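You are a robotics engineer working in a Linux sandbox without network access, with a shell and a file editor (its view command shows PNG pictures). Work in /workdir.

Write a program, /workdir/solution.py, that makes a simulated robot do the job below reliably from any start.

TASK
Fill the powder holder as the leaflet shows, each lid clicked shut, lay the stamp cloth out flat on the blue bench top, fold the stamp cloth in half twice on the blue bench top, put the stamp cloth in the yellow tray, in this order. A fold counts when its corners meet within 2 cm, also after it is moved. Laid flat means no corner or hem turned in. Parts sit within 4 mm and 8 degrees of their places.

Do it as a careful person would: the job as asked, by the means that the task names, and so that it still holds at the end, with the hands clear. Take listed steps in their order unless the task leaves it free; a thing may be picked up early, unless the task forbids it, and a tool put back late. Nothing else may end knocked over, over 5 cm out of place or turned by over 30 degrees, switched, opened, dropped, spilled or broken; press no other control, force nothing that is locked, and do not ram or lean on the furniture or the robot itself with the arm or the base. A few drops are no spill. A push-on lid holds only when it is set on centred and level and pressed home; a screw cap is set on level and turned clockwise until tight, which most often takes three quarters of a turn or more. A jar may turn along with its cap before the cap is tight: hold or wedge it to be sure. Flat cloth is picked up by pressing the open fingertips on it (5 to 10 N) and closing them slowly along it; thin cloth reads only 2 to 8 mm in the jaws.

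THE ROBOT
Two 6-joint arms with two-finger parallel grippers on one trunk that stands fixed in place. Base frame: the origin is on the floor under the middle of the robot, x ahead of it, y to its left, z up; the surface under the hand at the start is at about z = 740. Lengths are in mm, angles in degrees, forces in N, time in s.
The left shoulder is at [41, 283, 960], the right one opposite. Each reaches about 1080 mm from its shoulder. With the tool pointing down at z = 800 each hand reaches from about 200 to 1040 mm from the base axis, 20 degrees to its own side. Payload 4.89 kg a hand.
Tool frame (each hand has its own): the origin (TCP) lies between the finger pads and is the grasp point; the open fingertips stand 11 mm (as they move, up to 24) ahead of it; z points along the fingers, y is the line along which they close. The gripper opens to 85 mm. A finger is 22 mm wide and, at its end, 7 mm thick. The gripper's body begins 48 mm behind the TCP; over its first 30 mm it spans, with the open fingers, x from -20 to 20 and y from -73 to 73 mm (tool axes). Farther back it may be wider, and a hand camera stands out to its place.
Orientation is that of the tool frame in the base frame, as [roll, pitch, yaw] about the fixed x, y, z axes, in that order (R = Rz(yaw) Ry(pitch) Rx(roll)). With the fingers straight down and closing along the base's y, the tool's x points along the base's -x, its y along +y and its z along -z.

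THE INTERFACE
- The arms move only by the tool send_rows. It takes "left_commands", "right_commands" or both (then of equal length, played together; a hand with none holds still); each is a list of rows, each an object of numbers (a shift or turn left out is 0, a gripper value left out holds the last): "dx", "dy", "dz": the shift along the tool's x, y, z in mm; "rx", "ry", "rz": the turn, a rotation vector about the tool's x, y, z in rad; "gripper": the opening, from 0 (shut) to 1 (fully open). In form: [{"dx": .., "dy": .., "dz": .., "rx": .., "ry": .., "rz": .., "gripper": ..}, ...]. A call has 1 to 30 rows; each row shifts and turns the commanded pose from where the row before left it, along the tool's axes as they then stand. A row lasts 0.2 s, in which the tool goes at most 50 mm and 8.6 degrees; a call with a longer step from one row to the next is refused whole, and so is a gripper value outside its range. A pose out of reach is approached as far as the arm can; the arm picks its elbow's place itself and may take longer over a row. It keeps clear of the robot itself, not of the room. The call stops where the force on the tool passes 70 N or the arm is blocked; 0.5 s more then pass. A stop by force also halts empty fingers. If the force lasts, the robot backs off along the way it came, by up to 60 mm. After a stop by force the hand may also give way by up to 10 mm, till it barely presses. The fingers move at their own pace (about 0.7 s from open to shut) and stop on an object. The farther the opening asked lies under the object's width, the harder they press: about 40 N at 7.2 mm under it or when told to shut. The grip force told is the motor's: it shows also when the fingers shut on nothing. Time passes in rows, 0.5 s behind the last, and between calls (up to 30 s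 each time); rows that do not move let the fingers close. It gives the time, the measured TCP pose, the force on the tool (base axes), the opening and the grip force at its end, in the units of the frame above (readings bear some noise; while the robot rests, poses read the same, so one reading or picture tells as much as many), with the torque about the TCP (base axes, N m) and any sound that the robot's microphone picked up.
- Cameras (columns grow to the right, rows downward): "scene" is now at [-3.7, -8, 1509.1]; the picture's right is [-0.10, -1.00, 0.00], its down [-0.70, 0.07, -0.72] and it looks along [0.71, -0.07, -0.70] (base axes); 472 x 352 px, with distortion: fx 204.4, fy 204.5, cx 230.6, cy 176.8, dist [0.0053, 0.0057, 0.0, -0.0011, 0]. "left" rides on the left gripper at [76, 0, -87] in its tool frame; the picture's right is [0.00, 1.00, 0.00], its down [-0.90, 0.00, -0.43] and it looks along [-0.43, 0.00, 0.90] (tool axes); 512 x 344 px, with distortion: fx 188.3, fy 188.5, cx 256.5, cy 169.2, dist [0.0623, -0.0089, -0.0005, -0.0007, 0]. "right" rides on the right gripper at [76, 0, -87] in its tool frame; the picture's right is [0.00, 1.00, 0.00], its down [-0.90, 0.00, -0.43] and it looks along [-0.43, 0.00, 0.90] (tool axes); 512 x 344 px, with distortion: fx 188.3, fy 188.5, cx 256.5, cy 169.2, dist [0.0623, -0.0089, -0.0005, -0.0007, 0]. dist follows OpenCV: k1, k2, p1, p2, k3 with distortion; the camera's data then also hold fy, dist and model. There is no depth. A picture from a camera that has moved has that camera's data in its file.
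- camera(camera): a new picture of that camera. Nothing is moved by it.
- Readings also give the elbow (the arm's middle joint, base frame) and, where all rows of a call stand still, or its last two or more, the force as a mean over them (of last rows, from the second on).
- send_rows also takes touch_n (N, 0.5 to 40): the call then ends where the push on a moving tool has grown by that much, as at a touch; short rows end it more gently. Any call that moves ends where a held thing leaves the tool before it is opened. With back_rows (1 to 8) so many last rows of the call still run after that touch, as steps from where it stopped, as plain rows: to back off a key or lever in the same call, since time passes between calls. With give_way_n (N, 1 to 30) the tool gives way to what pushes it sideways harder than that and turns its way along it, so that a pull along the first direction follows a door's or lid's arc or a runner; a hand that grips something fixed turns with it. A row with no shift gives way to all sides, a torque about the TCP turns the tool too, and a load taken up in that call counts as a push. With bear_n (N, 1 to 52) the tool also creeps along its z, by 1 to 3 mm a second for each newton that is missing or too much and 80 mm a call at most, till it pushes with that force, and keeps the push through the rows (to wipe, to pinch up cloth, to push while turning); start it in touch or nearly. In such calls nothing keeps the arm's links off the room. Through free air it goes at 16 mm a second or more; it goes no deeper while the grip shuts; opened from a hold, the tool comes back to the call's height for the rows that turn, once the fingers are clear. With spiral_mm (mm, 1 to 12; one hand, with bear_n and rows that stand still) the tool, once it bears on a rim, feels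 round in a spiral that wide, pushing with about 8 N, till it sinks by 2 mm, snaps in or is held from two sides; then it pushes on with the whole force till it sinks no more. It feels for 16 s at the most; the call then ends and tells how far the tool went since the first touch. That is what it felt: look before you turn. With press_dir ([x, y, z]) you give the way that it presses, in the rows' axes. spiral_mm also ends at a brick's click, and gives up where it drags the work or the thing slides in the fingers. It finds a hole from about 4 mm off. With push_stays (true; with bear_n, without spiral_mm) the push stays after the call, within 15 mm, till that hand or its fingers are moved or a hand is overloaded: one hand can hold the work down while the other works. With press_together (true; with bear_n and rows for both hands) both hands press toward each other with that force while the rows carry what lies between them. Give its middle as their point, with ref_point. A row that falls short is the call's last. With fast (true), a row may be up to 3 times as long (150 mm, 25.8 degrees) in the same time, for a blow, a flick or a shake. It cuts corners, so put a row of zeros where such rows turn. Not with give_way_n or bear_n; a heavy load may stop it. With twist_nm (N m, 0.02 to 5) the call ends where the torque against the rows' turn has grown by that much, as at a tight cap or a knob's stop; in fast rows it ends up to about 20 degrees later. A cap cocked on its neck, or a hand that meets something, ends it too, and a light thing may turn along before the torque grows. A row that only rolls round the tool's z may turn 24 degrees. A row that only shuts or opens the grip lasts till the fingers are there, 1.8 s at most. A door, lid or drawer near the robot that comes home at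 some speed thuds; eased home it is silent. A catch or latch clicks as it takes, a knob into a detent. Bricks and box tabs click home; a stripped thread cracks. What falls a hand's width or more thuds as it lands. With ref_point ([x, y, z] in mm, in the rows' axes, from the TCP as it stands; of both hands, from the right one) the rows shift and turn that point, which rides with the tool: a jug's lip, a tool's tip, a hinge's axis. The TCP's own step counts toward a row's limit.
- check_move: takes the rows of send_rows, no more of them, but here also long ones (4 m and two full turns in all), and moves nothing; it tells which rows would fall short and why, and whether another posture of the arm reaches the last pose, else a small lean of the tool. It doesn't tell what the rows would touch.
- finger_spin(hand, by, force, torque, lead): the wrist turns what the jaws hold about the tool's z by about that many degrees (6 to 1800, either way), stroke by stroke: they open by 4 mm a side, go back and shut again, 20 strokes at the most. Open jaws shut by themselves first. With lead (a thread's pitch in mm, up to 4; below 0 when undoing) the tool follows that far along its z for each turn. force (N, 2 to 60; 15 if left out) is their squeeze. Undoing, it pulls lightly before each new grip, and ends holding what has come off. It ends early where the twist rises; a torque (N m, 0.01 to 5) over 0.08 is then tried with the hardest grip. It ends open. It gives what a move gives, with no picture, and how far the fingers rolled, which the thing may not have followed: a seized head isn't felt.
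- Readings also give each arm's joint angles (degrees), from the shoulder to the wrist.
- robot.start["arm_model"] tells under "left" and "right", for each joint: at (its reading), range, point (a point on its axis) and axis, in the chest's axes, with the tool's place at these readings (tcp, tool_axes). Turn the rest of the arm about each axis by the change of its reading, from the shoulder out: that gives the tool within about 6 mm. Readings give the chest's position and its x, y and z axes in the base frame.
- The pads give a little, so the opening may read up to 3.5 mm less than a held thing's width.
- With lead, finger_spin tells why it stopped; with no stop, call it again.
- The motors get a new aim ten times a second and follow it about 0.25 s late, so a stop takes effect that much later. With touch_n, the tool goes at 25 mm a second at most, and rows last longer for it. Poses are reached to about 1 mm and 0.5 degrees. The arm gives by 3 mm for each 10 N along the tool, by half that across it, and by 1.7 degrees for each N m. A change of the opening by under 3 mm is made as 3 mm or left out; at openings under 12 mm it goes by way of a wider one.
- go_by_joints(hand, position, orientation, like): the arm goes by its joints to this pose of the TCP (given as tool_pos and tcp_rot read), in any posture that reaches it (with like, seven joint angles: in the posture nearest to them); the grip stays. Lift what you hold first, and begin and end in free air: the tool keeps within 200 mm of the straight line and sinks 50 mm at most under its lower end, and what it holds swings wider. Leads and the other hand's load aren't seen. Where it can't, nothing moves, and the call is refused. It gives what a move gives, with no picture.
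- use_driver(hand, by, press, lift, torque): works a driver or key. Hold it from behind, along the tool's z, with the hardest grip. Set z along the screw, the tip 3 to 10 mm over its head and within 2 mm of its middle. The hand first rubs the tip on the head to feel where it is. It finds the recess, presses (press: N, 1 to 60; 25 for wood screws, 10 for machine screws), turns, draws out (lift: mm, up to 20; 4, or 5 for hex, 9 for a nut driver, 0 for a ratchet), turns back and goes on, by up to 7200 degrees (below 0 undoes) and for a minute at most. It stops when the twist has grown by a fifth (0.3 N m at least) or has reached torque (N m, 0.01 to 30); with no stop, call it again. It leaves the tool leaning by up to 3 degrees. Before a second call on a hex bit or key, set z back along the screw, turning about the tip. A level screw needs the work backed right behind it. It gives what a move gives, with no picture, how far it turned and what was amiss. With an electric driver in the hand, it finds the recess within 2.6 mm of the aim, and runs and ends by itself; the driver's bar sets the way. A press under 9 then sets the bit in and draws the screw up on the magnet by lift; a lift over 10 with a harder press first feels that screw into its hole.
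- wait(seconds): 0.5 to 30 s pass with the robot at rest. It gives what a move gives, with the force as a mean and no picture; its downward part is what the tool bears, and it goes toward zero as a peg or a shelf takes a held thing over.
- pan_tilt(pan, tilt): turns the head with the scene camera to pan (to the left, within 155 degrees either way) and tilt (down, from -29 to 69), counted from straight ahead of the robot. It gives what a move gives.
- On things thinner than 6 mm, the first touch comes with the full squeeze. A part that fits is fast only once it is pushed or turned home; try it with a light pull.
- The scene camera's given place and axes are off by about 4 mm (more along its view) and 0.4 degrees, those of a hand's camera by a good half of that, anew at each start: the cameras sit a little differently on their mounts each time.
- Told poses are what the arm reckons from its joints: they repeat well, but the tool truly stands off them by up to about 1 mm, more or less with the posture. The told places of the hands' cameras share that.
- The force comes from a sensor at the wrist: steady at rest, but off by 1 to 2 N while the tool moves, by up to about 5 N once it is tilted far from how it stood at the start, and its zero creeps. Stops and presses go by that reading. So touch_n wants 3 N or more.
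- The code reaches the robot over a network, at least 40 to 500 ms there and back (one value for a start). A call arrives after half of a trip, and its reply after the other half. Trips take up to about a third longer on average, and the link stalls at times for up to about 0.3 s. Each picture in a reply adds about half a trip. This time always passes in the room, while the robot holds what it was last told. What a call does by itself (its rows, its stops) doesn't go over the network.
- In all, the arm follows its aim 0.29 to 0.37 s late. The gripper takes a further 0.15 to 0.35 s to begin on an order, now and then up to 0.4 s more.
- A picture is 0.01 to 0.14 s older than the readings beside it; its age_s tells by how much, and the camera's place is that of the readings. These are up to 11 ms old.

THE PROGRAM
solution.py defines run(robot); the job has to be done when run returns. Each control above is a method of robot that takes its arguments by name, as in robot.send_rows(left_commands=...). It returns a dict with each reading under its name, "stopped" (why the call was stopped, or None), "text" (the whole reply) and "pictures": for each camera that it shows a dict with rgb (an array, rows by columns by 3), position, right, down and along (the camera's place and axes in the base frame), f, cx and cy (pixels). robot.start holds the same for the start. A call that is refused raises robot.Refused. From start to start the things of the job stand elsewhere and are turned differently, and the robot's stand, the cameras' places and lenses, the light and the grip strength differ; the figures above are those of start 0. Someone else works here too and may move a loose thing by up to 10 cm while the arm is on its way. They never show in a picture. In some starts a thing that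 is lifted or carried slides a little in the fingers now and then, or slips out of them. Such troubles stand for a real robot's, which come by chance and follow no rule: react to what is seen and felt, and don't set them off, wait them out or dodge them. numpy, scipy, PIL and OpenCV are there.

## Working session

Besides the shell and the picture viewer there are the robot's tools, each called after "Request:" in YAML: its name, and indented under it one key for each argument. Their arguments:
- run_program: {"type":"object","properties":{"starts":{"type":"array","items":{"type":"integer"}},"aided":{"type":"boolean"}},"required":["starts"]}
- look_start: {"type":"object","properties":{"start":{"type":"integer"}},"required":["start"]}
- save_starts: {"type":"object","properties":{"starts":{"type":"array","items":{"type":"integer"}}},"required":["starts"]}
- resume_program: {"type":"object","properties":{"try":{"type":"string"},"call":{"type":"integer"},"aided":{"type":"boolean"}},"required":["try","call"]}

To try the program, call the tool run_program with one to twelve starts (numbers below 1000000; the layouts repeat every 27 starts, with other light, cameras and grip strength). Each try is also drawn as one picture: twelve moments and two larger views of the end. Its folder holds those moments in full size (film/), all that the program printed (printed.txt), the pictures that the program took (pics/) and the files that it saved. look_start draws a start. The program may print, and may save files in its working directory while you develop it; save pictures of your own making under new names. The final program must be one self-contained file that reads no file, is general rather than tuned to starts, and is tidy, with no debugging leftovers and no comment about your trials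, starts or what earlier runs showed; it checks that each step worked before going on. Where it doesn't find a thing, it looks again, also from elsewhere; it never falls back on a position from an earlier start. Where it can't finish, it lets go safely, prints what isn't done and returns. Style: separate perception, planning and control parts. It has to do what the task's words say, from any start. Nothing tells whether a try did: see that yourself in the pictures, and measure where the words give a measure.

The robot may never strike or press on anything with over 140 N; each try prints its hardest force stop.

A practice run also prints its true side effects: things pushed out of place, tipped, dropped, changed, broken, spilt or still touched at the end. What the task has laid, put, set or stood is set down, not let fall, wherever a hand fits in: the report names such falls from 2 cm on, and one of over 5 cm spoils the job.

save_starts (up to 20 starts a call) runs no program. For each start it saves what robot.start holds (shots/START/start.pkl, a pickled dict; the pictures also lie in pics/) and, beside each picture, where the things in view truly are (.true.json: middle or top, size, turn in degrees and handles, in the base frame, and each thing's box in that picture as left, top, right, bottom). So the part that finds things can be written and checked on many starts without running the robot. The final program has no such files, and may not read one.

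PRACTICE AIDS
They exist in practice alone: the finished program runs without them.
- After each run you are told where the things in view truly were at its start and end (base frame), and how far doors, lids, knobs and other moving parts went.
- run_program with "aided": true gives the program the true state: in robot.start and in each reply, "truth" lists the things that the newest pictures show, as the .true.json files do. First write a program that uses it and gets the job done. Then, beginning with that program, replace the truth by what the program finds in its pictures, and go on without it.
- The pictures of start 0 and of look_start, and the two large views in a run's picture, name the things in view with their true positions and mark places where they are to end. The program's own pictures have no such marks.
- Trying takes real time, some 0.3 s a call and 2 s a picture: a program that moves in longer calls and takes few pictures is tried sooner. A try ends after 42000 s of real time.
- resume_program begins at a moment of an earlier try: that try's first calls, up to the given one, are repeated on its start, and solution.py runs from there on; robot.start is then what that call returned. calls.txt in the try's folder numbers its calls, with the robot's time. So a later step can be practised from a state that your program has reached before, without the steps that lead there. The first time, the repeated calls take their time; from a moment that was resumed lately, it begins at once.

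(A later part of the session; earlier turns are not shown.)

Request:
run_program:
  starts: [690,691,692,693,694,695,696,698,701,702,706,710]
  aided: false

```text
start 690: the program ran to its end; ended at 657 s after 319 calls; force stops 0; side effects: none; picture: runs/033_start690/film.png
truly, at the start (base frame, mm): powder holder middle [1035.0, -285.0, 749.0], turned 94.0 degrees; champagne powder jar middle [717.0, -60.0, 757.0], turned 95.0 degrees; white powder jar middle [632.0, 241.0, 757.0], turned -76.0 degrees; teal powder jar middle [753.0, 250.0, 757.0], turned 99.0 degrees; ruby powder jar middle [667.0, 385.0, 757.0], turned 162.0 degrees; anti static dabber middle [882.0, -157.0, 776.0], turned 108.0 degrees; powder brush middle [814.0, 13.0, 776.0], turned 62.0 degrees; gold jar lid middle [777.0, 345.0, 746.0], turned 119.0 degrees; white jar lid middle [711.0, 11.0, 746.0], turned 48.0 degrees; teal jar lid middle [757.0, 130.0, 746.0], turned -11.0 degrees; red jar lid middle [822.0, 188.0, 746.0], turned 94.0 degrees; stamp cloth middle [748.0, -210.0, 756.0], its own corners [[760.0, -141.0, 743.0], [822.0, -178.0, 741.0], [801.0, -337.0, 752.0], [634.0, -233.0, 741.0]], 34% lying open; blue bench top top [869.0, -175.0, 740.0], turned -90.0 degrees; cloth tray top [751.0, -545.0, 744.0], turned -75.0 degrees; yellow tray middle [751.0, -545.0, 751.0], turned -75.0 degrees
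truly, at the end (base frame, mm): powder holder middle [985.0, -396.0, 749.0], turned 126.0 degrees; champagne powder jar middle [1057.0, -504.0, 762.0], turned 79.0 degrees; white powder jar middle [1023.0, -457.0, 762.0], turned -115.0 degrees; teal powder jar middle [988.0, -411.0, 762.0], turned 69.0 degrees; ruby powder jar middle [953.0, -363.0, 762.0], turned 132.0 degrees; anti static dabber middle [924.0, -325.0, 781.0], turned 130.0 degrees; powder brush middle [898.0, -289.0, 781.0], turned 61.0 degrees; gold jar lid middle [1057.0, -504.0, 778.0], turned 80.0 degrees; white jar lid middle [1023.0, -457.0, 778.0], turned 32.0 degrees; teal jar lid middle [988.0, -411.0, 778.0], turned -34.0 degrees; red jar lid middle [953.0, -363.0, 778.0], turned 79.0 degrees; stamp cloth middle [745.0, -549.0, 748.0], its own corners [[798.0, -472.0, 748.0], [801.0, -472.0, 747.0], [799.0, -479.0, 746.0], [795.0, -480.0, 745.0]], 27% lying open; blue bench top top [869.0, -175.0, 740.0], turned -90.0 degrees; cloth tray top [751.0, -545.0, 744.0], turned -75.0 degrees; yellow tray middle [751.0, -545.0, 751.0], turned -75.0 degrees
The job is done.

start 691: the program ran to its end; ended at 946 s after 440 calls; force stops 0; side effects: none; picture: runs/033_start691/film.png
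truly, at the start (base frame, mm): powder holder middle [959.0, -36.0, 749.0], turned -94.0 degrees; champagne powder jar middle [797.0, 99.0, 757.0], turned -18.0 degrees; white powder jar middle [706.0, 279.0, 757.0], turned -80.0 degrees; teal powder jar middle [749.0, 187.0, 757.0], turned 169.0 degrees; ruby powder jar middle [815.0, 516.0, 757.0], turned 72.0 degrees; anti static dabber middle [792.0, 344.0, 776.0], turned -93.0 degrees; powder brush middle [714.0, 111.0, 776.0], turned -127.0 degrees; gold jar lid middle [668.0, 350.0, 746.0], turned -112.0 degrees; white jar lid middle [676.0, 510.0, 746.0], turned -15.0 degrees; teal jar lid middle [789.0, 443.0, 746.0], turned -43.0 degrees; red jar lid middle [871.0, 304.0, 746.0], turned -9.0 degrees; stamp cloth middle [760.0, -99.0, 754.0], its own corners [[783.0, -14.0, 741.0], [835.0, -70.0, 741.0], [795.0, -224.0, 741.0], [619.0, -151.0, 741.0]], 37% lying open; blue bench top top [869.0, -25.0, 740.0], turned -90.0 degrees; cloth tray top [773.0, -371.0, 744.0], turned -93.0 degrees; powder leaflet middle [1039.0, 370.0, 873.0], turned -90.0 degrees; yellow tray middle [773.0, -371.0, 751.0], turned -93.0 degrees
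truly, at the end (base frame, mm): powder holder middle [775.0, 410.0, 749.0], turned -51.0 degrees; champagne powder jar middle [699.0, 514.0, 762.0], turned 14.0 degrees; white powder jar middle [736.0, 469.0, 762.0], turned -64.0 degrees; teal powder jar middle [773.0, 424.0, 762.0], turned -175.0 degrees; ruby powder jar middle [810.0, 380.0, 762.0], turned 66.0 degrees; anti static dabber middle [841.0, 342.0, 781.0], turned -92.0 degrees; powder brush middle [867.0, 309.0, 781.0], turned -110.0 degrees; gold jar lid middle [699.0, 514.0, 778.0], turned -104.0 degrees; white jar lid middle [736.0, 469.0, 778.0], turned -22.0 degrees; teal jar lid middle [773.0, 424.0, 778.0], turned -41.0 degrees; red jar lid middle [810.0, 380.0, 778.0], turned 0.0 degrees; stamp cloth middle [771.0, -384.0, 748.0], its own corners [[721.0, -301.0, 751.0], [720.0, -305.0, 752.0], [720.0, -321.0, 745.0], [722.0, -309.0, 748.0]], 26% lying open; blue bench top top [869.0, -25.0, 740.0], turned -90.0 degrees; cloth tray top [773.0, -371.0, 744.0], turned -93.0 degrees; yellow tray middle [773.0, -371.0, 751.0], turned -93.0 degrees
Looking again, as something is in the way of the fingers.
The job is done.

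start 692: the program ran to its end; ended at 665 s after 339 calls; force stops 0; side effects: none; picture: runs/033_start692/film.png
truly, at the start (base frame, mm): powder holder middle [993.0, -62.0, 749.0], turned 61.0 degrees; champagne powder jar middle [747.0, 310.0, 757.0], turned 110.0 degrees; white powder jar middle [675.0, 140.0, 757.0], turned -94.0 degrees; teal powder jar middle [739.0, 511.0, 757.0], turned -129.0 degrees; ruby powder jar middle [842.0, 147.0, 757.0], turned 71.0 degrees; anti static dabber middle [706.0, 208.0, 776.0], turned 11.0 degrees; powder brush middle [847.0, 228.0, 776.0], turned -121.0 degrees; gold jar lid middle [648.0, 401.0, 746.0], turned 68.0 degrees; white jar lid middle [772.0, 131.0, 746.0], turned -94.0 degrees; teal jar lid middle [829.0, 288.0, 746.0], turned 6.0 degrees; red jar lid middle [773.0, 393.0, 746.0], turned -56.0 degrees; stamp cloth middle [748.0, -60.0, 756.0], its own corners [[760.0, 9.0, 743.0], [822.0, -28.0, 741.0], [801.0, -187.0, 752.0], [634.0, -83.0, 741.0]], 34% lying open; blue bench top top [869.0, -25.0, 740.0], turned -90.0 degrees; cloth tray top [781.0, -378.0, 744.0], turned -125.0 degrees; yellow tray middle [781.0, -378.0, 751.0], turned -125.0 degrees
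truly, at the end (base frame, mm): powder holder middle [994.0, -188.0, 749.0], turned 77.0 degrees; champagne powder jar middle [957.0, -311.0, 762.0], turned 80.0 degrees; white powder jar middle [970.0, -256.0, 762.0], turned -116.0 degrees; ruby powder jar middle [998.0, -142.0, 762.0], turned 64.0 degrees; anti static dabber middle [1009.0, -94.0, 781.0], turned 4.0 degrees; powder brush middle [1019.0, -52.0, 781.0], turned -129.0 degrees; gold jar lid middle [957.0, -311.0, 778.0], turned 31.0 degrees; white jar lid middle [970.0, -256.0, 778.0], turned -108.0 degrees; teal jar lid middle [985.0, -199.0, 778.0], turned -15.0 degrees; red jar lid middle [998.0, -142.0, 778.0], turned -86.0 degrees; stamp cloth middle [783.0, -385.0, 748.0], its own corners [[697.0, -414.0, 745.0], [701.0, -411.0, 760.0], [694.0, -405.0, 750.0], [695.0, -409.0, 745.0]], 27% lying open; blue bench top top [869.0, -25.0, 740.0], turned -90.0 degrees; cloth tray top [781.0, -378.0, 744.0], turned -125.0 degrees; yellow tray middle [781.0, -378.0, 751.0], turned -125.0 degrees
Looking again, as the fingers missed.
The job is done.

start 693: the program ran to its end; ended at 764 s after 389 calls; force stops 0; side effects: none; picture: runs/033_start693/film.png
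truly, at the start (base frame, mm): powder holder middle [951.0, -117.0, 749.0], turned -84.0 degrees; champagne powder jar middle [834.0, 448.0, 757.0], turned 158.0 degrees; white powder jar middle [713.0, 354.0, 757.0], turned -110.0 degrees; teal powder jar middle [796.0, 339.0, 757.0], turned -136.0 degrees; ruby powder jar middle [824.0, 105.0, 757.0], turned 176.0 degrees; anti static dabber middle [872.0, 243.0, 776.0], turned -109.0 degrees; powder brush middle [640.0, 351.0, 776.0], turned 102.0 degrees; gold jar lid middle [669.0, 37.0, 746.0], turned 113.0 degrees; white jar lid middle [644.0, 222.0, 746.0], turned 153.0 degrees; teal jar lid middle [663.0, 474.0, 746.0], turned -169.0 degrees; red jar lid middle [759.0, 158.0, 746.0], turned 103.0 degrees; stamp cloth middle [728.0, -161.0, 755.0], its own corners [[739.0, -93.0, 744.0], [807.0, -127.0, 741.0], [793.0, -271.0, 759.0], [675.0, -147.0, 757.0]], 26% lying open; blue bench top top [869.0, -75.0, 740.0], turned -90.0 degrees; cloth tray top [894.0, -432.0, 744.0], turned -97.0 degrees; yellow tray middle [894.0, -432.0, 751.0], turned -97.0 degrees; powder leaflet middle [1043.0, 301.0, 873.0], turned -90.0 degrees
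truly, at the end (base frame, mm): powder holder middle [776.0, 389.0, 749.0], turned 36.0 degrees; champagne powder jar middle [668.0, 318.0, 762.0], turned 145.0 degrees; white powder jar middle [715.0, 353.0, 762.0], turned -116.0 degrees; teal powder jar middle [761.0, 387.0, 762.0], turned -136.0 degrees; ruby powder jar middle [809.0, 421.0, 762.0], turned -168.0 degrees; anti static dabber middle [848.0, 450.0, 781.0], turned -99.0 degrees; powder brush middle [882.0, 475.0, 781.0], turned 104.0 degrees; gold jar lid middle [668.0, 318.0, 778.0], turned 130.0 degrees; white jar lid middle [715.0, 353.0, 778.0], turned 167.0 degrees; teal jar lid middle [761.0, 387.0, 778.0], turned 177.0 degrees; red jar lid middle [809.0, 421.0, 778.0], turned 120.0 degrees; stamp cloth middle [888.0, -438.0, 749.0], its own corners [[821.0, -372.0, 751.0], [824.0, -379.0, 745.0], [826.0, -377.0, 746.0], [826.0, -369.0, 747.0]], 26% lying open; blue bench top top [869.0, -75.0, 740.0], turned -90.0 degrees; cloth tray top [894.0, -432.0, 744.0], turned -97.0 degrees; yellow tray middle [894.0, -432.0, 751.0], turned -97.0 degrees
Looking again, as the fingers missed.
The job is done.

start 694: the program ran to its end; ended at 836 s after 370 calls; force stops 0; side effects: none; picture: runs/033_start694/film.png
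truly, at the start (base frame, mm): powder holder middle [969.0, -137.0, 749.0], turned -122.0 degrees; champagne powder jar middle [649.0, 122.0, 757.0], turned -115.0 degrees; white powder jar middle [847.0, 433.0, 757.0], turned 89.0 degrees; teal powder jar middle [744.0, 160.0, 757.0], turned -103.0 degrees; ruby powder jar middle [695.0, 301.0, 757.0], turned -26.0 degrees; anti static dabber middle [857.0, 153.0, 776.0], turned 111.0 degrees; powder brush middle [732.0, 418.0, 776.0], turned -123.0 degrees; gold jar lid middle [780.0, 43.0, 746.0], turned -140.0 degrees; white jar lid middle [779.0, 278.0, 746.0], turned -95.0 degrees; teal jar lid middle [627.0, 298.0, 746.0], turned -172.0 degrees; red jar lid middle [854.0, 241.0, 746.0], turned 130.0 degrees; stamp cloth middle [748.0, -110.0, 756.0], its own corners [[760.0, -41.0, 743.0], [822.0, -78.0, 741.0], [801.0, -237.0, 752.0], [634.0, -133.0, 741.0]], 34% lying open; blue bench top top [869.0, -75.0, 740.0], turned -90.0 degrees; cloth tray top [905.0, -445.0, 744.0], turned -65.0 degrees
truly, at the end (base frame, mm): powder holder middle [934.0, -254.0, 749.0], turned -154.0 degrees; champagne powder jar middle [1054.0, -202.0, 762.0], turned -162.0 degrees; white powder jar middle [1001.0, -229.0, 762.0], turned 9.0 degrees; teal powder jar middle [949.0, -255.0, 762.0], turned -163.0 degrees; ruby powder jar middle [898.0, -280.0, 762.0], turned -105.0 degrees; anti static dabber middle [854.0, -301.0, 781.0], turned 63.0 degrees; powder brush middle [815.0, -321.0, 781.0], turned 145.0 degrees; gold jar lid middle [1054.0, -202.0, 778.0], turned -179.0 degrees; white jar lid middle [1001.0, -229.0, 778.0], turned -158.0 degrees; teal jar lid middle [949.0, -255.0, 778.0], turned 117.0 degrees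; red jar lid middle [898.0, -280.0, 778.0], turned 59.0 degrees; stamp cloth middle [901.0, -450.0, 748.0], its own corners [[938.0, -365.0, 750.0], [944.0, -370.0, 748.0], [941.0, -369.0, 747.0], [938.0, -370.0, 745.0]], 27% lying open; blue bench top top [869.0, -75.0, 740.0], turned -90.0 degrees; cloth tray top [905.0, -445.0, 744.0], turned -65.0 degrees; yellow tray middle [905.0, -445.0, 751.0], turned -65.0 degrees
Looking again, as the hand was stopped on its way.
The job is done.

start 695: the program ran to its end; ended at 1075 s after 477 calls; force stops 0; side effects: none; picture: runs/033_start695/film.png
truly, at the start (base frame, mm): powder holder middle [978.0, -131.0, 749.0], turned 81.0 degrees; champagne powder jar middle [799.0, 416.0, 757.0], turned 55.0 degrees; white powder jar middle [761.0, 38.0, 757.0], turned 56.0 degrees; teal powder jar middle [859.0, 79.0, 757.0], turned 22.0 degrees; ruby powder jar middle [791.0, 324.0, 757.0], turned 11.0 degrees; anti static dabber middle [804.0, 133.0, 776.0], turned 85.0 degrees; powder brush middle [853.0, 272.0, 776.0], turned 137.0 degrees; gold jar lid middle [696.0, 201.0, 746.0], turned 166.0 degrees; white jar lid middle [727.0, 408.0, 746.0], turned 101.0 degrees; teal jar lid middle [667.0, 107.0, 746.0], turned -48.0 degrees; red jar lid middle [813.0, 191.0, 746.0], turned 8.0 degrees; stamp cloth middle [748.0, -110.0, 756.0], its own corners [[760.0, -41.0, 743.0], [822.0, -78.0, 741.0], [801.0, -237.0, 752.0], [634.0, -133.0, 741.0]], 34% lying open; blue bench top top [869.0, -75.0, 740.0], turned -90.0 degrees; cloth tray top [760.0, -362.0, 744.0], turned -81.0 degrees; yellow tray middle [760.0, -362.0, 751.0], turned -81.0 degrees
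truly, at the end (base frame, mm): powder holder middle [993.0, -188.0, 749.0], turned 75.0 degrees; champagne powder jar middle [955.0, -311.0, 762.0], turned 17.0 degrees; white powder jar middle [969.0, -256.0, 762.0], turned 39.0 degrees; teal powder jar middle [984.0, -199.0, 762.0], turned 14.0 degrees; ruby powder jar middle [998.0, -143.0, 762.0], turned -10.0 degrees; anti static dabber middle [1010.0, -95.0, 781.0], turned 77.0 degrees; powder brush middle [1021.0, -54.0, 781.0], turned 121.0 degrees; gold jar lid middle [955.0, -311.0, 778.0], turned 136.0 degrees; white jar lid middle [969.0, -256.0, 778.0], turned 63.0 degrees; teal jar lid middle [984.0, -199.0, 778.0], turned -63.0 degrees; red jar lid middle [998.0, -143.0, 778.0], turned 8.0 degrees; stamp cloth middle [761.0, -367.0, 748.0], its own corners [[685.0, -319.0, 749.0], [686.0, -319.0, 747.0], [681.0, -325.0, 747.0], [684.0, -324.0, 754.0]], 26% lying open; blue bench top top [869.0, -75.0, 740.0], turned -90.0 degrees; cloth tray top [760.0, -362.0, 744.0], turned -81.0 degrees; yellow tray middle [760.0, -362.0, 751.0], turned -81.0 degrees
Looking again, as the fingers missed.
The job is done.

start 696: the program ran to its end; ended at 629 s after 317 calls; force stops 0; side effects: none; picture: runs/033_start696/film.png
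truly, at the start (base frame, mm): powder holder middle [946.0, -122.0, 749.0], turned 112.0 degrees; champagne powder jar middle [785.0, 164.0, 757.0], turned -97.0 degrees; white powder jar middle [647.0, 322.0, 757.0], turned 165.0 degrees; teal powder jar middle [737.0, 387.0, 757.0], turned 124.0 degrees; ruby powder jar middle [879.0, 182.0, 757.0], turned -55.0 degrees; anti static dabber middle [751.0, 30.0, 776.0], turned -108.0 degrees; powder brush middle [640.0, -38.0, 776.0], turned 96.0 degrees; gold jar lid middle [663.0, 52.0, 746.0], turned 133.0 degrees; white jar lid middle [884.0, 330.0, 746.0], turned -161.0 degrees; teal jar lid middle [651.0, 437.0, 746.0], turned 132.0 degrees; red jar lid middle [759.0, 269.0, 746.0], turned 146.0 degrees; stamp cloth middle [748.0, -110.0, 756.0], its own corners [[760.0, -41.0, 743.0], [822.0, -78.0, 741.0], [801.0, -237.0, 752.0], [634.0, -133.0, 741.0]], 34% lying open; blue bench top top [869.0, -75.0, 740.0], turned -90.0 degrees; cloth tray top [790.0, -438.0, 744.0], turned -97.0 degrees; yellow tray middle [790.0, -438.0, 751.0], turned -97.0 degrees
truly, at the end (base frame, mm): powder holder middle [994.0, -189.0, 749.0], turned 79.0 degrees; champagne powder jar middle [964.0, -315.0, 762.0], turned -149.0 degrees; teal powder jar middle [984.0, -201.0, 762.0], turned 62.0 degrees; ruby powder jar middle [996.0, -145.0, 762.0], turned -94.0 degrees; anti static dabber middle [1004.0, -96.0, 781.0], turned -141.0 degrees; powder brush middle [1013.0, -54.0, 781.0], turned 78.0 degrees; gold jar lid middle [964.0, -315.0, 778.0], turned 78.0 degrees; white jar lid middle [975.0, -259.0, 778.0], turned 144.0 degrees; teal jar lid middle [984.0, -201.0, 778.0], turned 63.0 degrees; red jar lid middle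 [996.0, -145.0, 778.0], turned 98.0 degrees; stamp cloth middle [786.0, -444.0, 748.0], its own corners [[717.0, -383.0, 745.0], [724.0, -383.0, 755.0], [726.0, -376.0, 749.0], [722.0, -378.0, 746.0]], 26% lying open; blue bench top top [869.0, -75.0, 740.0], turned -90.0 degrees; cloth tray top [790.0, -438.0, 744.0], turned -97.0 degrees; yellow tray middle [790.0, -438.0, 751.0], turned -97.0 degrees
The job is done.

start 698: the program ran to its end; ended at 698 s after 324 calls; force stops 0; side effects: none; picture: runs/033_start698/film.png
truly, at the start (base frame, mm): powder holder middle [975.0, -129.0, 749.0], turned -63.0 degrees; champagne powder jar middle [887.0, 130.0, 757.0], turned 68.0 degrees; white powder jar middle [761.0, 356.0, 757.0], turned -19.0 degrees; teal powder jar middle [782.0, 82.0, 757.0], turned -136.0 degrees; ruby powder jar middle [755.0, 479.0, 757.0], turned 40.0 degrees; anti static dabber middle [726.0, 187.0, 776.0], turned 9.0 degrees; powder brush middle [877.0, 223.0, 776.0], turned 72.0 degrees; gold jar lid middle [873.0, 318.0, 746.0], turned 2.0 degrees; white jar lid middle [692.0, 274.0, 746.0], turned 52.0 degrees; teal jar lid middle [673.0, 104.0, 746.0], turned -99.0 degrees; red jar lid middle [800.0, 169.0, 746.0], turned -47.0 degrees; stamp cloth middle [748.0, -110.0, 756.0], its own corners [[760.0, -41.0, 743.0], [822.0, -78.0, 741.0], [801.0, -237.0, 752.0], [634.0, -133.0, 741.0]], 34% lying open; blue bench top top [869.0, -75.0, 740.0], turned -90.0 degrees; cloth tray top [908.0, -429.0, 744.0], turned -87.0 degrees
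truly, at the end (base frame, mm): powder holder middle [1010.0, -142.0, 749.0], turned -103.0 degrees; champagne powder jar middle [1045.0, -18.0, 762.0], turned 69.0 degrees; white powder jar middle [1033.0, -74.0, 762.0], turned -33.0 degrees; teal powder jar middle [1020.0, -132.0, 762.0], turned -142.0 degrees; ruby powder jar middle [1007.0, -188.0, 762.0], turned 4.0 degrees; anti static dabber middle [996.0, -236.0, 781.0], turned -4.0 degrees; powder brush middle [986.0, -278.0, 781.0], turned 76.0 degrees; gold jar lid middle [1045.0, -18.0, 778.0], turned -35.0 degrees; white jar lid middle [1033.0, -74.0, 778.0], turned 39.0 degrees; teal jar lid middle [1020.0, -132.0, 778.0], turned -106.0 degrees; red jar lid middle [1007.0, -188.0, 778.0], turned -54.0 degrees; stamp cloth middle [900.0, -432.0, 748.0], its own corners [[965.0, -367.0, 751.0], [970.0, -372.0, 751.0], [965.0, -371.0, 747.0], [964.0, -370.0, 745.0]], 27% lying open; blue bench top top [869.0, -75.0, 740.0], turned -90.0 degrees; cloth tray top [908.0, -429.0, 744.0], turned -87.0 degrees; yellow tray middle [908.0, -429.0, 751.0], turned -87.0 degrees
The job is done.

start 701: the program ran to its end; ended at 3958 s after 1724 calls; force stops 2, the hardest at 75 N; side effects: none; picture: runs/033_start701/film.png
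truly, at the start (base frame, mm): powder holder middle [986.0, -57.0, 749.0], turned 136.0 degrees; champagne powder jar middle [925.0, 138.0, 757.0], turned -15.0 degrees; white powder jar middle [746.0, 112.0, 757.0], turned 152.0 degrees; teal powder jar middle [784.0, 344.0, 757.0], turned -12.0 degrees; ruby powder jar middle [738.0, 188.0, 757.0], turned -66.0 degrees; anti static dabber middle [905.0, 504.0, 776.0], turned 97.0 degrees; powder brush middle [690.0, 448.0, 776.0], turned 81.0 degrees; gold jar lid middle [654.0, 307.0, 746.0], turned -43.0 degrees; white jar lid middle [662.0, 150.0, 746.0], turned 158.0 degrees; teal jar lid middle [730.0, 524.0, 746.0], turned 152.0 degrees; red jar lid middle [823.0, 422.0, 746.0], turned -171.0 degrees; stamp cloth middle [748.0, -10.0, 756.0], its own corners [[760.0, 59.0, 743.0], [822.0, 22.0, 741.0], [801.0, -137.0, 752.0], [634.0, -33.0, 741.0]], 34% lying open; blue bench top top [869.0, 25.0, 740.0], turned -90.0 degrees; cloth tray top [744.0, -343.0, 744.0], turned -81.0 degrees; powder leaflet middle [1038.0, 414.0, 873.0], turned -88.0 degrees; yellow tray middle [744.0, -343.0, 751.0], turned -81.0 degrees
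truly, at the end (base frame, mm): powder holder middle [1017.0, -75.0, 749.0], turned 81.0 degrees; champagne powder jar middle [990.0, -202.0, 762.0], turned -33.0 degrees; white powder jar middle [999.0, -144.0, 762.0], turned 130.0 degrees; teal powder jar middle [1008.0, -88.0, 762.0], turned -41.0 degrees; ruby powder jar middle [1017.0, -30.0, 762.0], turned -82.0 degrees; anti static dabber middle [1025.0, 18.0, 781.0], turned 36.0 degrees; powder brush middle [1031.0, 61.0, 781.0], turned 51.0 degrees; gold jar lid middle [990.0, -202.0, 778.0], turned -50.0 degrees; white jar lid middle [999.0, -144.0, 778.0], turned 136.0 degrees; teal jar lid middle [1008.0, -88.0, 778.0], turned 122.0 degrees; red jar lid middle [1017.0, -30.0, 778.0], turned 159.0 degrees; stamp cloth middle [740.0, -360.0, 749.0], its own corners [[677.0, -295.0, 746.0], [676.0, -298.0, 745.0], [668.0, -303.0, 752.0], [676.0, -295.0, 747.0]], 27% lying open; blue bench top top [869.0, 25.0, 740.0], turned -90.0 degrees; cloth tray top [743.0, -346.0, 744.0], turned -82.0 degrees; yellow tray middle [743.0, -346.0, 751.0], turned -82.0 degrees
Looking again, as the fingers missed.
Looking again, as the hands are in each other's way.
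Looking again, as the hands are in each other's way.
The job is done.

start 702: the program ran to its end; ended at 802 s after 371 calls; force stops 0; side effects: none; picture: runs/033_start702/film.png
truly, at the start (base frame, mm): powder holder middle [955.0, -74.0, 749.0], turned -79.0 degrees; champagne powder jar middle [674.0, 254.0, 757.0], turned 85.0 degrees; white powder jar middle [888.0, 189.0, 757.0], turned -171.0 degrees; teal powder jar middle [818.0, 186.0, 757.0], turned -174.0 degrees; ruby powder jar middle [852.0, 288.0, 757.0], turned -60.0 degrees; anti static dabber middle [742.0, 183.0, 776.0], turned -162.0 degrees; powder brush middle [639.0, 392.0, 776.0], turned 37.0 degrees; gold jar lid middle [897.0, 397.0, 746.0], turned -177.0 degrees; white jar lid middle [772.0, 82.0, 746.0], turned 94.0 degrees; teal jar lid middle [707.0, 441.0, 746.0], turned -73.0 degrees; red jar lid middle [770.0, 259.0, 746.0], turned 154.0 degrees; stamp cloth middle [747.0, -94.0, 753.0], its own corners [[764.0, -11.0, 741.0], [824.0, -54.0, 741.0], [821.0, -214.0, 741.0], [594.0, -141.0, 741.0]], 45% lying open; blue bench top top [869.0, -75.0, 740.0], turned -90.0 degrees; cloth tray top [895.0, -431.0, 744.0], turned -95.0 degrees; yellow tray middle [895.0, -431.0, 751.0], turned -95.0 degrees
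truly, at the end (base frame, mm): powder holder middle [1003.0, -94.0, 749.0], turned -95.0 degrees; champagne powder jar middle [1023.0, 34.0, 762.0], turned 71.0 degrees; white powder jar middle [1017.0, -25.0, 762.0], turned 174.0 degrees; teal powder jar middle [1012.0, -82.0, 762.0], turned 170.0 degrees; ruby powder jar middle [1007.0, -140.0, 762.0], turned -90.0 degrees; anti static dabber middle [1000.0, -189.0, 781.0], turned 168.0 degrees; powder brush middle [996.0, -232.0, 781.0], turned -15.0 degrees; gold jar lid middle [1023.0, 34.0, 778.0], turned -161.0 degrees; white jar lid middle [1017.0, -25.0, 778.0], turned 86.0 degrees; teal jar lid middle [1012.0, -82.0, 778.0], turned -118.0 degrees; red jar lid middle [1007.0, -140.0, 778.0], turned 123.0 degrees; stamp cloth middle [894.0, -435.0, 749.0], its own corners [[833.0, -370.0, 747.0], [831.0, -370.0, 748.0], [825.0, -373.0, 755.0], [834.0, -374.0, 745.0]], 26% lying open; blue bench top top [869.0, -75.0, 740.0], turned -90.0 degrees; cloth tray top [895.0, -431.0, 744.0], turned -95.0 degrees; yellow tray middle [895.0, -431.0, 751.0], turned -95.0 degrees
The job is done.

start 706: the program ran to its end; ended at 679 s after 399 calls; force stops 0; side effects: none; picture: runs/033_start706/film.png
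truly, at the start (base frame, mm): powder holder middle [1027.0, -204.0, 749.0], turned -122.0 degrees; champagne powder jar middle [904.0, 37.0, 757.0], turned -37.0 degrees; white powder jar middle [772.0, 130.0, 757.0], turned 51.0 degrees; teal powder jar middle [870.0, 205.0, 757.0], turned -130.0 degrees; ruby powder jar middle [799.0, 218.0, 757.0], turned 4.0 degrees; anti static dabber middle [714.0, 22.0, 776.0], turned 94.0 degrees; powder brush middle [889.0, 280.0, 776.0], turned -179.0 degrees; gold jar lid middle [790.0, -65.0, 746.0], turned 84.0 degrees; white jar lid middle [801.0, 28.0, 746.0], turned 34.0 degrees; teal jar lid middle [817.0, 363.0, 746.0], turned -122.0 degrees; red jar lid middle [716.0, 229.0, 746.0], turned -52.0 degrees; stamp cloth middle [782.0, -192.0, 755.0], its own corners [[784.0, -119.0, 741.0], [859.0, -151.0, 741.0], [867.0, -294.0, 753.0], [663.0, -228.0, 777.0]], 35% lying open; blue bench top top [919.0, -175.0, 740.0], turned -90.0 degrees; cloth tray top [900.0, -529.0, 744.0], turned -90.0 degrees; powder leaflet middle [1094.0, 216.0, 873.0], turned -91.0 degrees
truly, at the end (base frame, mm): powder holder middle [936.0, -130.0, 749.0], turned -51.0 degrees; champagne powder jar middle [861.0, -26.0, 762.0], turned -45.0 degrees; white powder jar middle [898.0, -70.0, 762.0], turned 45.0 degrees; teal powder jar middle [934.0, -116.0, 762.0], turned -145.0 degrees; ruby powder jar middle [970.0, -160.0, 762.0], turned -17.0 degrees; anti static dabber middle [714.0, 22.0, 776.0], turned 94.0 degrees; powder brush middle [1028.0, -232.0, 781.0], turned 144.0 degrees; gold jar lid middle [861.0, -26.0, 778.0], turned 114.0 degrees; white jar lid middle [898.0, -70.0, 778.0], turned 27.0 degrees; teal jar lid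 middle [934.0, -116.0, 778.0], turned -152.0 degrees; red jar lid middle [970.0, -160.0, 778.0], turned -83.0 degrees; stamp cloth middle [782.0, -192.0, 755.0], its own corners [[784.0, -119.0, 741.0], [859.0, -151.0, 741.0], [867.0, -294.0, 753.0], [663.0, -228.0, 777.0]], 35% lying open; blue bench top top [919.0, -175.0, 740.0], turned -90.0 degrees
Looking again, as the dabber is not where it was.
Looking again, as the dabber is not where it was.
Looking again, as the dabber is not where it was.
Looking again, as the dabber is not where it was.
Looking again, as the dabber is not where it was.
Looking again, as the dabber is not where it was.
Looking again, as the dabber is not where it was.
Looking again, as the dabber is not where it was.
Looking again, as the dabber is not where it was.
Looking again, as the dabber is not where it was.
Looking again, as the dabber is not where it was.
Looking again, as the dabber is not where it was.
Looking again, as the dabber is not where it was.
Looking again, as the dabber is not where it was.
Not done: put in the dabber, lay the cloth flat, fold it, fold it again, put it in the tray.

start 710: the program ran to its end; ended at 1293 s after 581 calls; force stops 0; side effects: none; picture: runs/033_start710/film.png
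truly, at the start (base frame, mm): powder holder middle [970.0, -98.0, 749.0], turned -76.0 degrees; champagne powder jar middle [852.0, 65.0, 757.0], turned -7.0 degrees; white powder jar middle [880.0, 365.0, 757.0], turned -24.0 degrees; teal powder jar middle [807.0, 415.0, 757.0], turned 24.0 degrees; ruby powder jar middle [882.0, 197.0, 757.0], turned 45.0 degrees; anti static dabber middle [815.0, 306.0, 776.0], turned -5.0 degrees; powder brush middle [672.0, 116.0, 776.0], turned 96.0 degrees; gold jar lid middle [758.0, 41.0, 746.0], turned 44.0 degrees; white jar lid middle [643.0, 436.0, 746.0], turned -102.0 degrees; teal jar lid middle [780.0, 244.0, 746.0], turned -105.0 degrees; red jar lid middle [752.0, 155.0, 746.0], turned -26.0 degrees; stamp cloth middle [737.0, -120.0, 758.0], its own corners [[743.0, -47.0, 741.0], [810.0, -88.0, 741.0], [792.0, -234.0, 755.0], [613.0, -163.0, 765.0]], 30% lying open; blue bench top top [869.0, -75.0, 740.0], turned -90.0 degrees
truly, at the end (base frame, mm): powder holder middle [1005.0, -141.0, 749.0], turned -115.0 degrees; champagne powder jar middle [1066.0, -27.0, 762.0], turned -13.0 degrees; white powder jar middle [1042.0, -80.0, 762.0], turned -52.0 degrees; teal powder jar middle [1018.0, -132.0, 762.0], turned -13.0 degrees; ruby powder jar middle [994.0, -185.0, 762.0], turned 22.0 degrees; anti static dabber middle [972.0, -230.0, 781.0], turned -43.0 degrees; powder brush middle [955.0, -268.0, 781.0], turned 66.0 degrees; gold jar lid middle [1066.0, -27.0, 778.0], turned 44.0 degrees; white jar lid middle [1042.0, -80.0, 778.0], turned -146.0 degrees; teal jar lid middle [1018.0, -132.0, 778.0], turned -136.0 degrees; red jar lid middle [994.0, -185.0, 778.0], turned -56.0 degrees; stamp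 cloth middle [886.0, -408.0, 748.0], its own corners [[951.0, -348.0, 745.0], [956.0, -355.0, 752.0], [959.0, -351.0, 750.0], [959.0, -352.0, 748.0]], 26% lying open; blue bench top top [869.0, -75.0, 740.0], turned -90.0 degrees; cloth tray top [891.0, -410.0, 744.0], turned -101.0 degrees; yellow tray middle [891.0, -410.0, 751.0], turned -101.0 degrees
Looking again, as the fingers have no good hold of the cloth.
Looking again, as the fingers have no good hold of the cloth.
The job is done.
```

```bash
cd /workdir
cat src/b_view.py; sed -n 1,82p src/c1_parts_sight.py; sed -n 122,208p src/c1_parts_sight.py; ls runs/033_start706/pics | grep png | tail -16 | tr '\n' ' '
```

```text
# ======================================================================================
# Perception: pictures. A colour is (log red/green, log blue/green, log brightness), all
# counted from the bench's blue in the same picture, which takes out light and colour cast.
# ======================================================================================

BENCH_Z = 740.0
GREY = (0.14, -0.12)
COLOURS = {  # hue, the share of it that glare may leave, and the range of brightness
    'blue': ((0.0, 0.0), 1.0, (-9, 9)), 'white': (GREY, 1.0, (0.15, 9)), 'paper': (GREY, 1.0, (-0.15, 9)),
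    'black': ((0.08, -0.05), 1.0, (-9, -0.6)), 'gold': ((0.3, -0.52), 0.65, (-0.2, 9)), 'teal': ((-0.62, -0.11), 0.55, (-9, 9)),
    'red': ((1.08, -0.14), 0.6, (-9, 9)), 'purple': ((0.29, 0.22), 1.0, (-9, 9)), 'violet': ((0.4, 0.38), 0.7, (-9, 9)),
    'brown': ((0.37, -0.31), 0.8, (-0.7, -0.2)), 'wood': ((0.48, -0.52), 0.8, (-9, 9)),
    'yellow': ((0.35, -1.0), 0.8, (-9, 9)), 'slate': ((0.25, -0.2), 0.0, (-9, -0.55))}
GRIPPER_OUTLINE = np.array([[0, 0.62], [0.4, 0.62], [0.46, 0.53], [0.32, 0.37], [0.32, 0.1],
                            [0.48, 0.1], [0.7, 0.33], [1.05, 0.48], [1.5, 0.78], [1.5, 1.1], [0, 1.1]])


def plan_grid(low, high, step):
    """Points of the bench's plane, as an array of rows (x) by columns (y)."""
    return np.stack(np.meshgrid(np.arange(low[0], high[0], step), np.arange(low[1], high[1], step),
                                indexing='ij'), -1)


class View:
    """A hand camera's picture with the camera's place."""

    def __init__(self, picture, cast=None, mount=None):
        u, _, vt = np.linalg.svd(np.array([picture[k] for k in ('right', 'down', 'along')], float))
        self.told = np.array(picture['position'], float), u @ vt
        self.remount(np.zeros(6) if mount is None else mount)
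        self.focal = np.array([picture['f'], picture.get('fy', picture['f'])])
        self.middle = np.array([picture['cx'], picture['cy']])
        self.lens = picture['dist']
        self.rgb = np.asarray(picture['rgb'], np.float32)
        self.clear = np.ones(self.rgb.shape[:2], np.float32)
        for mirror in (1, -1):
            cv2.fillPoly(self.clear, [np.int32(GRIPPER_OUTLINE * [mirror, 1] * self.focal + self.middle)], 0)
        logs = np.log(cv2.GaussianBlur(self.rgb, (0, 0), 0.6) + 6)
        colour = np.dstack([logs[..., 0] - logs[..., 1], logs[..., 2] - logs[..., 1], logs.mean(-1)])
        self.cast = self._commonest(colour) if cast is None else cast
        bench = (np.linalg.norm(colour[..., :2] - self.cast, axis=-1) < 0.06) & (self.clear > 0)
        level = np.percentile(colour[..., 2][bench if bench.sum() > 500 else self.clear > 0], 60)
        self.colour = colour - np.float32([*self.cast, level])
        self.likenesses = {}

    def remount(self, mount):
        """Corrects the camera's told place by a shift (mm) and a turn (degrees) in its own axes."""
        origin, axes = self.told
        self.origin = origin + mount[:3] @ axes
        self.axes = Rotation.from_rotvec(mount[3:], degrees=True).as_matrix() @ axes

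    def _commonest(self, colour):
        """The hue that covers most of the surface under the camera."""
        points = at_height(self.origin[:2] + plan_grid((0, -300), (300, 300), 4), BENCH_Z)
        hues = self.sample(colour, points)[self.sees(points)][:, :2]
        counts, first, second = np.histogram2d(*hues.T, bins=100, range=[[-1, 1], [-1, 1]])
        i, j = np.unravel_index(ndimage.gaussian_filter(counts, 1).argmax(), counts.shape)
        return np.median(hues[np.linalg.norm(hues - [first[i] + 0.01, second[j] + 0.01], axis=1) < 0.06], 0)

    def project(self, points):
        local = (np.asarray(points, float) - self.origin) @ self.axes.T
        x, y = np.moveaxis(local[..., :2] / np.maximum(local[..., 2:], 1e-3), -1, 0)
        k1, k2, p1, p2, k3 = self.lens
        r2 = np.minimum(x * x + y * y, 3.5)
        gain = 1 + r2 * (k1 + r2 * (k2 + r2 * k3))
        bent = np.stack([x * gain + 2 * p1 * x * y + p2 * (r2 + 2 * x * x),
                         y * gain + 2 * p2 * x * y + p1 * (r2 + 2 * y * y)], -1)
        return np.where(r2[..., None] < 3.5, bent * self.focal + self.middle, -1e4)

    def sample(self, image, points):
        """The values of an image of this view's size at a two-dimensional array of points."""
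        return cv2.remap(image, self.project(points).astype(np.float32), None, cv2.INTER_LINEAR)

    def sees(self, points):
        return self.sample(self.clear, points) > 0.99

    def likeness(self, name, width=0.12):
        """How much each pixel looks like the colour, from 0 to 1."""
        if (name, width) not in self.likenesses:
            hue, palest, brightness = COLOURS[name]
            wanted, seen, level = np.float32(hue) - np.float32(GREY), self.colour[..., :2] - GREY, self.colour[..., 2]
            share = np.clip(seen @ wanted / max(wanted @ wanted, 1e-6), palest, 1)
            miss = np.hypot(np.linalg.norm(seen - share[..., None] * wanted, axis=-1),
                            0.7 * (level - np.clip(level, *brightness)))
            self.likenesses[name, width] = np.float32(1 / (1 + (miss / width) ** 4))
        return self.likenesses[name, width]


# ======================================================================================
# Perception: the bench, the holder and the parts.
# ======================================================================================

# `disc` is the radius of the coloured top, `hold` how high the fingertips grip, `seat` the foot's height in place.
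Part = collections.namedtuple('Part', 'name colour hole width height disc hold seat handle', defaults=[None])
POWDERS = (('champagne', 'gold'), ('white', 'white'), ('teal', 'teal'), ('ruby', 'red'))
JARS = [Part(f'{name} jar', colour, k, 42, 34, 17.5, 17, 745) for k, (name, colour) in enumerate(POWDERS)]
LIDS = [Part(f'{colour} lid', colour, k, 44.4, 13, 22, 2, 771) for k, (_, colour) in enumerate(POWDERS)]
TOOLS = [Part('dabber', 'white', 4, 22, 71, 8.5, 24, 745, 'violet'), Part('brush', 'brown', 5, 30, 72, 14, 20, 745, 'black')]
PARTS = JARS + LIDS + TOOLS  # in the leaflet's order

GRID_STEP = 2.5
EDGE_ROUNDING = 5.5
HOLDER_Z = 758.0
HOLDER_HALF = (161.0, 37.0)
HOLDER_RIM = HOLDER_HALF * np.concatenate([np.linspace(a, b, count, endpoint=False) for a, b, count in (
    ((1, 1), (-1, 1), 28), ((-1, 1), (-1, -1), 8), ((-1, -1), (1, -1), 28), ((1, -1), (1, 1), 8))])
HOLES = np.array([[u, 6.0] for u in (-130, -72, -14, 44, 94, 137)])
DOTS = HOLES - [0, 33]
DOT_COLOURS = ('gold', 'paper', 'teal', 'red', 'violet', 'slate')
DOT_RADIUS = 6.5
LEAST_SCORE = 0.4


def blend(views, colour, grid, z, kernel=None):
    """The likeness to a colour over a grid at height z, as a mean of the views; filtered if a kernel is given."""
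    points = at_height(grid, z)
    total, weights = 0.0, 1e-3
    for view in views:
        likeness, seen = view.sample(view.likeness(colour), points), np.float32(view.sees(points))
        if kernel is not None:
            likeness, seen = cv2.filter2D(likeness, -1, kernel), cv2.erode(seen, np.uint8(kernel > 0))
        weight = seen * ((view.origin[2] - z) / np.linalg.norm(points - view.origin, axis=-1)) ** 2
        total, weights = total + likeness * weight, weights + weight
    return total / np.maximum(weights, 0.25)


def disc_scores(views, colour, radius, grid, z):
    """How well a disc of that colour and radius fits at each point of the grid, up to 1."""
    step = grid[1, 0, 0] - grid[0, 0, 0]
    offsets = np.arange(-((radius + 9) // step), (radius + 9) // step + 1) * step
    distance = np.hypot(offsets, offsets[:, None])
    disc, ring = distance < radius * 0.93, (distance > radius + 2) & (distance < radius + 8)
    return blend(views, colour, grid, z, np.float32(disc / disc.sum() - 0.7 * ring / ring.sum()))


def fit_disc(view, colour, radius, centre, z, reach):
    """The exact centre of a disc that lies within `reach` of `centre`; None if none shows there."""
    grid = plan_grid(centre - radius - reach - 9, centre + radius + reach + 10, 1.0)
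    scores = disc_scores([view], colour, radius, grid, z) * (np.linalg.norm(grid - centre, axis=-1) < reach)
    if scores.max() < LEAST_SCORE:
        return None
    centre = grid[scores > scores.max() - 0.02].mean(0)
    ways, radii = heading(np.arange(0, 360, 7.5)), radius + np.arange(-4.5, 4.6, 0.25)
    terms = np.column_stack([ways, np.ones(len(ways))])
    for _ in range(2):
        rays = at_height(centre + ways[:, None] * radii[:, None], z)
        change = ndimage.gaussian_filter1d(view.sample(view.rgb, rays), 3, axis=1, order=1, mode='nearest')
        strength = np.linalg.norm(change, axis=-1)
        peak = np.maximum(strength - 0.7 * strength.max(1, keepdims=True), 1e-9)
        edges = peak @ radii / peak.sum(1) - radius
        fit = optimize.least_squares(lambda x: terms @ x - edges, np.zeros(3), loss='cauchy', f_scale=0.4)
        centre = centre + fit.x[:2]
    return centre if np.median(np.abs(fit.fun)) < 0.7 and abs(fit.x[2]) < 2.6 else None


def largest_patch(mask, grid, least_area):
    """The grid's points in the largest patch of the mask, or None if that is too small."""
    labels, _ = ndimage.label(ndimage.binary_opening(mask, iterations=2))
    points = grid[labels == np.bincount(labels[labels > 0], minlength=2).argmax().clip(1)]
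    return points if len(points) * (grid[1, 0, 0] - grid[0, 0, 0]) ** 2 > least_area else None


def box_round(points, top):
    """The smallest block round the points, turned along its length."""
    centre, size, turn = cv2.minAreaRect(np.float32(points))
    return Block(centre, top, np.sort(size)[::-1] / 2, turn if size[0] > size[1] else turn + 90)


def find_holder(views, grid, placed):
    """The holder with the placed parts, as a block that is turned from its first hole toward its last; or None."""
    wood = blend(views, 'wood', grid, HOLDER_Z)
    marks = [(wood, HOLDER_RIM[::3] * [0.97, 0.87]), (-wood, HOLDER_RIM[::3] * [1.05, 1.22])]
    marks += [(0.3 * disc_scores(views, colour, DOT_RADIUS, grid, HOLDER_Z).clip(0), dot[None])
              for dot, colour in zip(DOTS, DOT_COLOURS)]
    marks += [(0.2 * disc_scores(views, part.colour, part.disc, grid, part.seat + part.height), HOLES[[part.hole]])
              for part in placed]

    def best(centres, turns):
        scores = sum(ndimage.map_coordinates(image, np.moveaxis(
            (centres[:, None, None] + turned(points, turns[:, None]) - grid[0, 0]) / GRID_STEP, -1, 0), order=1).mean(-1)
            for image, points in marks)
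        i, j = np.unravel_index(scores.argmax(), scores.shape)
        return scores[i, j], centres[i], turns[j]

    middles = grid[::2, ::2][ndimage.uniform_filter(wood, 30)[::2, ::2] > 0.15]
    if not len(middles):
        return None
    _, centre, turn = best(middles, np.arange(0.0, 360, 3))
    score, centre, turn = best(plan_grid(centre - 8, centre + 8, 1.0).reshape(-1, 2), turn + np.arange(-3, 3, 0.5))
    return Block(centre, HOLDER_Z, HOLDER_HALF, wrap(turn)) if score > 0.6 else None


def fit_dots(view, holder, reach):
    """The holder's coloured dots that show in the view, as {number: centre}."""
    found = {k: fit_disc(view, colour, DOT_RADIUS, dot, HOLDER_Z, reach)
             for k, (dot, colour) in enumerate(zip(holder.at(DOTS), DOT_COLOURS))}
    return {k: centre for k, centre in found.items() if centre is not None}


def fit_holder(view, holder, near):
    """The holder's exact place, best round the point `near`; None if it no longer stands about there."""
    dots = fit_dots(view, holder, 13)
    if len(dots) < 2:
        return None
    seen, model = np.array(list(dots.values())), DOTS[list(dots)]
    weights = 1 / (1 + (np.linalg.norm(seen - near, axis=1, keepdims=True) / 120) ** 2)
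    fit = optimize.least_squares(lambda x: (weights * (x[:2] + turned(model, x[2]) - seen)).ravel(),
                                 [*holder.centre, holder.turn], loss='cauchy', f_scale=0.6)
    return Block(fit.x[:2], HOLDER_Z, HOLDER_HALF, fit.x[2]) if np.median(np.abs(fit.fun)) < 2.5 else None


def fit_mount(views, holder):
    """How a camera truly sits on its hand, from views of the holder's dots from several sides; or None."""
    sightings = [(view, dots) for view in views if len(dots := fit_dots(view, holder, 15)) >= 2]
    if len(sightings) < 3 or sum(len(dots) for _, dots in sightings) < 10:
        return None
    pixels = [view.project(at_height(list(dots.values()), HOLDER_Z)) for view, dots in sightings]

    def misses(x):
        found = [x[:6] / [2.5, 2.5, 4, 0.25, 0.25, 0.25] / 4]
        for (view, dots), seen in zip(sightings, pixels):
            view.remount(x[:6])
            found.append((view.project(at_height(x[6:8] + turned(DOTS[list(dots)], x[8]), HOLDER_Z)) - seen).ravel())
        return np.concatenate(found)

    fit = optimize.least_squares(misses, [0, 0, 0, 0, 0, 0, *holder.centre, holder.turn], loss='soft_l1', f_scale=0.5)
    return fit.x[:6] if np.median(np.abs(fit.fun)) < 0.6 else None


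def shows_at(view, part, foot):
    """Whether the part's colour shows where its top would be."""
    points = at_height(foot[:2] + plan_grid((-1, -1), (1.1, 1.1), 0.25) * part.disc / 2, foot[2] + part.height)
    return view.sample(view.likeness(part.colour), points).mean() > 0.35


def part_scores(views, part, grid):
    scores = disc_scores(views, part.colour, part.disc, grid, BENCH_Z + part.height)
    return scores + 0.6 * blend(views, part.handle, grid, BENCH_Z + 12) - 0.2 if part.handle else scores


def find_parts(views, grid, parts, taken):
    """Where those parts stand outside the blocks `taken`; parts of one colour are told apart by their heights."""
    free = np.min([block.gap(grid) for block in taken], 0) > 6
    options, places = {}, {}
    for part in parts:
        scores = part_scores(views, part, grid) * free
        peaks = (scores == ndimage.maximum_filter(scores, 13)) & (scores > LEAST_SCORE)
        options[part] = [(scores[peaks][k] - LEAST_SCORE, part, grid[peaks][k]) for k in np.argsort(-scores[peaks])[:4]]
    for colour in {part.colour for part in parts}:
        choices = itertools.product(*(options[part] + [None] for part in parts if part.colour == colour))
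        choices = [[option for option in choice if option] for choice in choices]
        apart = [choice for choice in choices
                 if all(np.linalg.norm(a[2] - b[2]) > 28 for a, b in itertools.combinations(choice, 2))]
        places.update({part: place for _, part, place in max(apart, key=lambda choice: sum(c[0] for c in choice))})
    return places
422_right.png 424_right.png 427_left.png 428_right.png 430_left.png 431_right.png 433_left.png 434_right.png 436_right.png 438_left.png 439_right.png 441_left.png 442_right.png 444_left.png 445_right.png 447_right.png 
```

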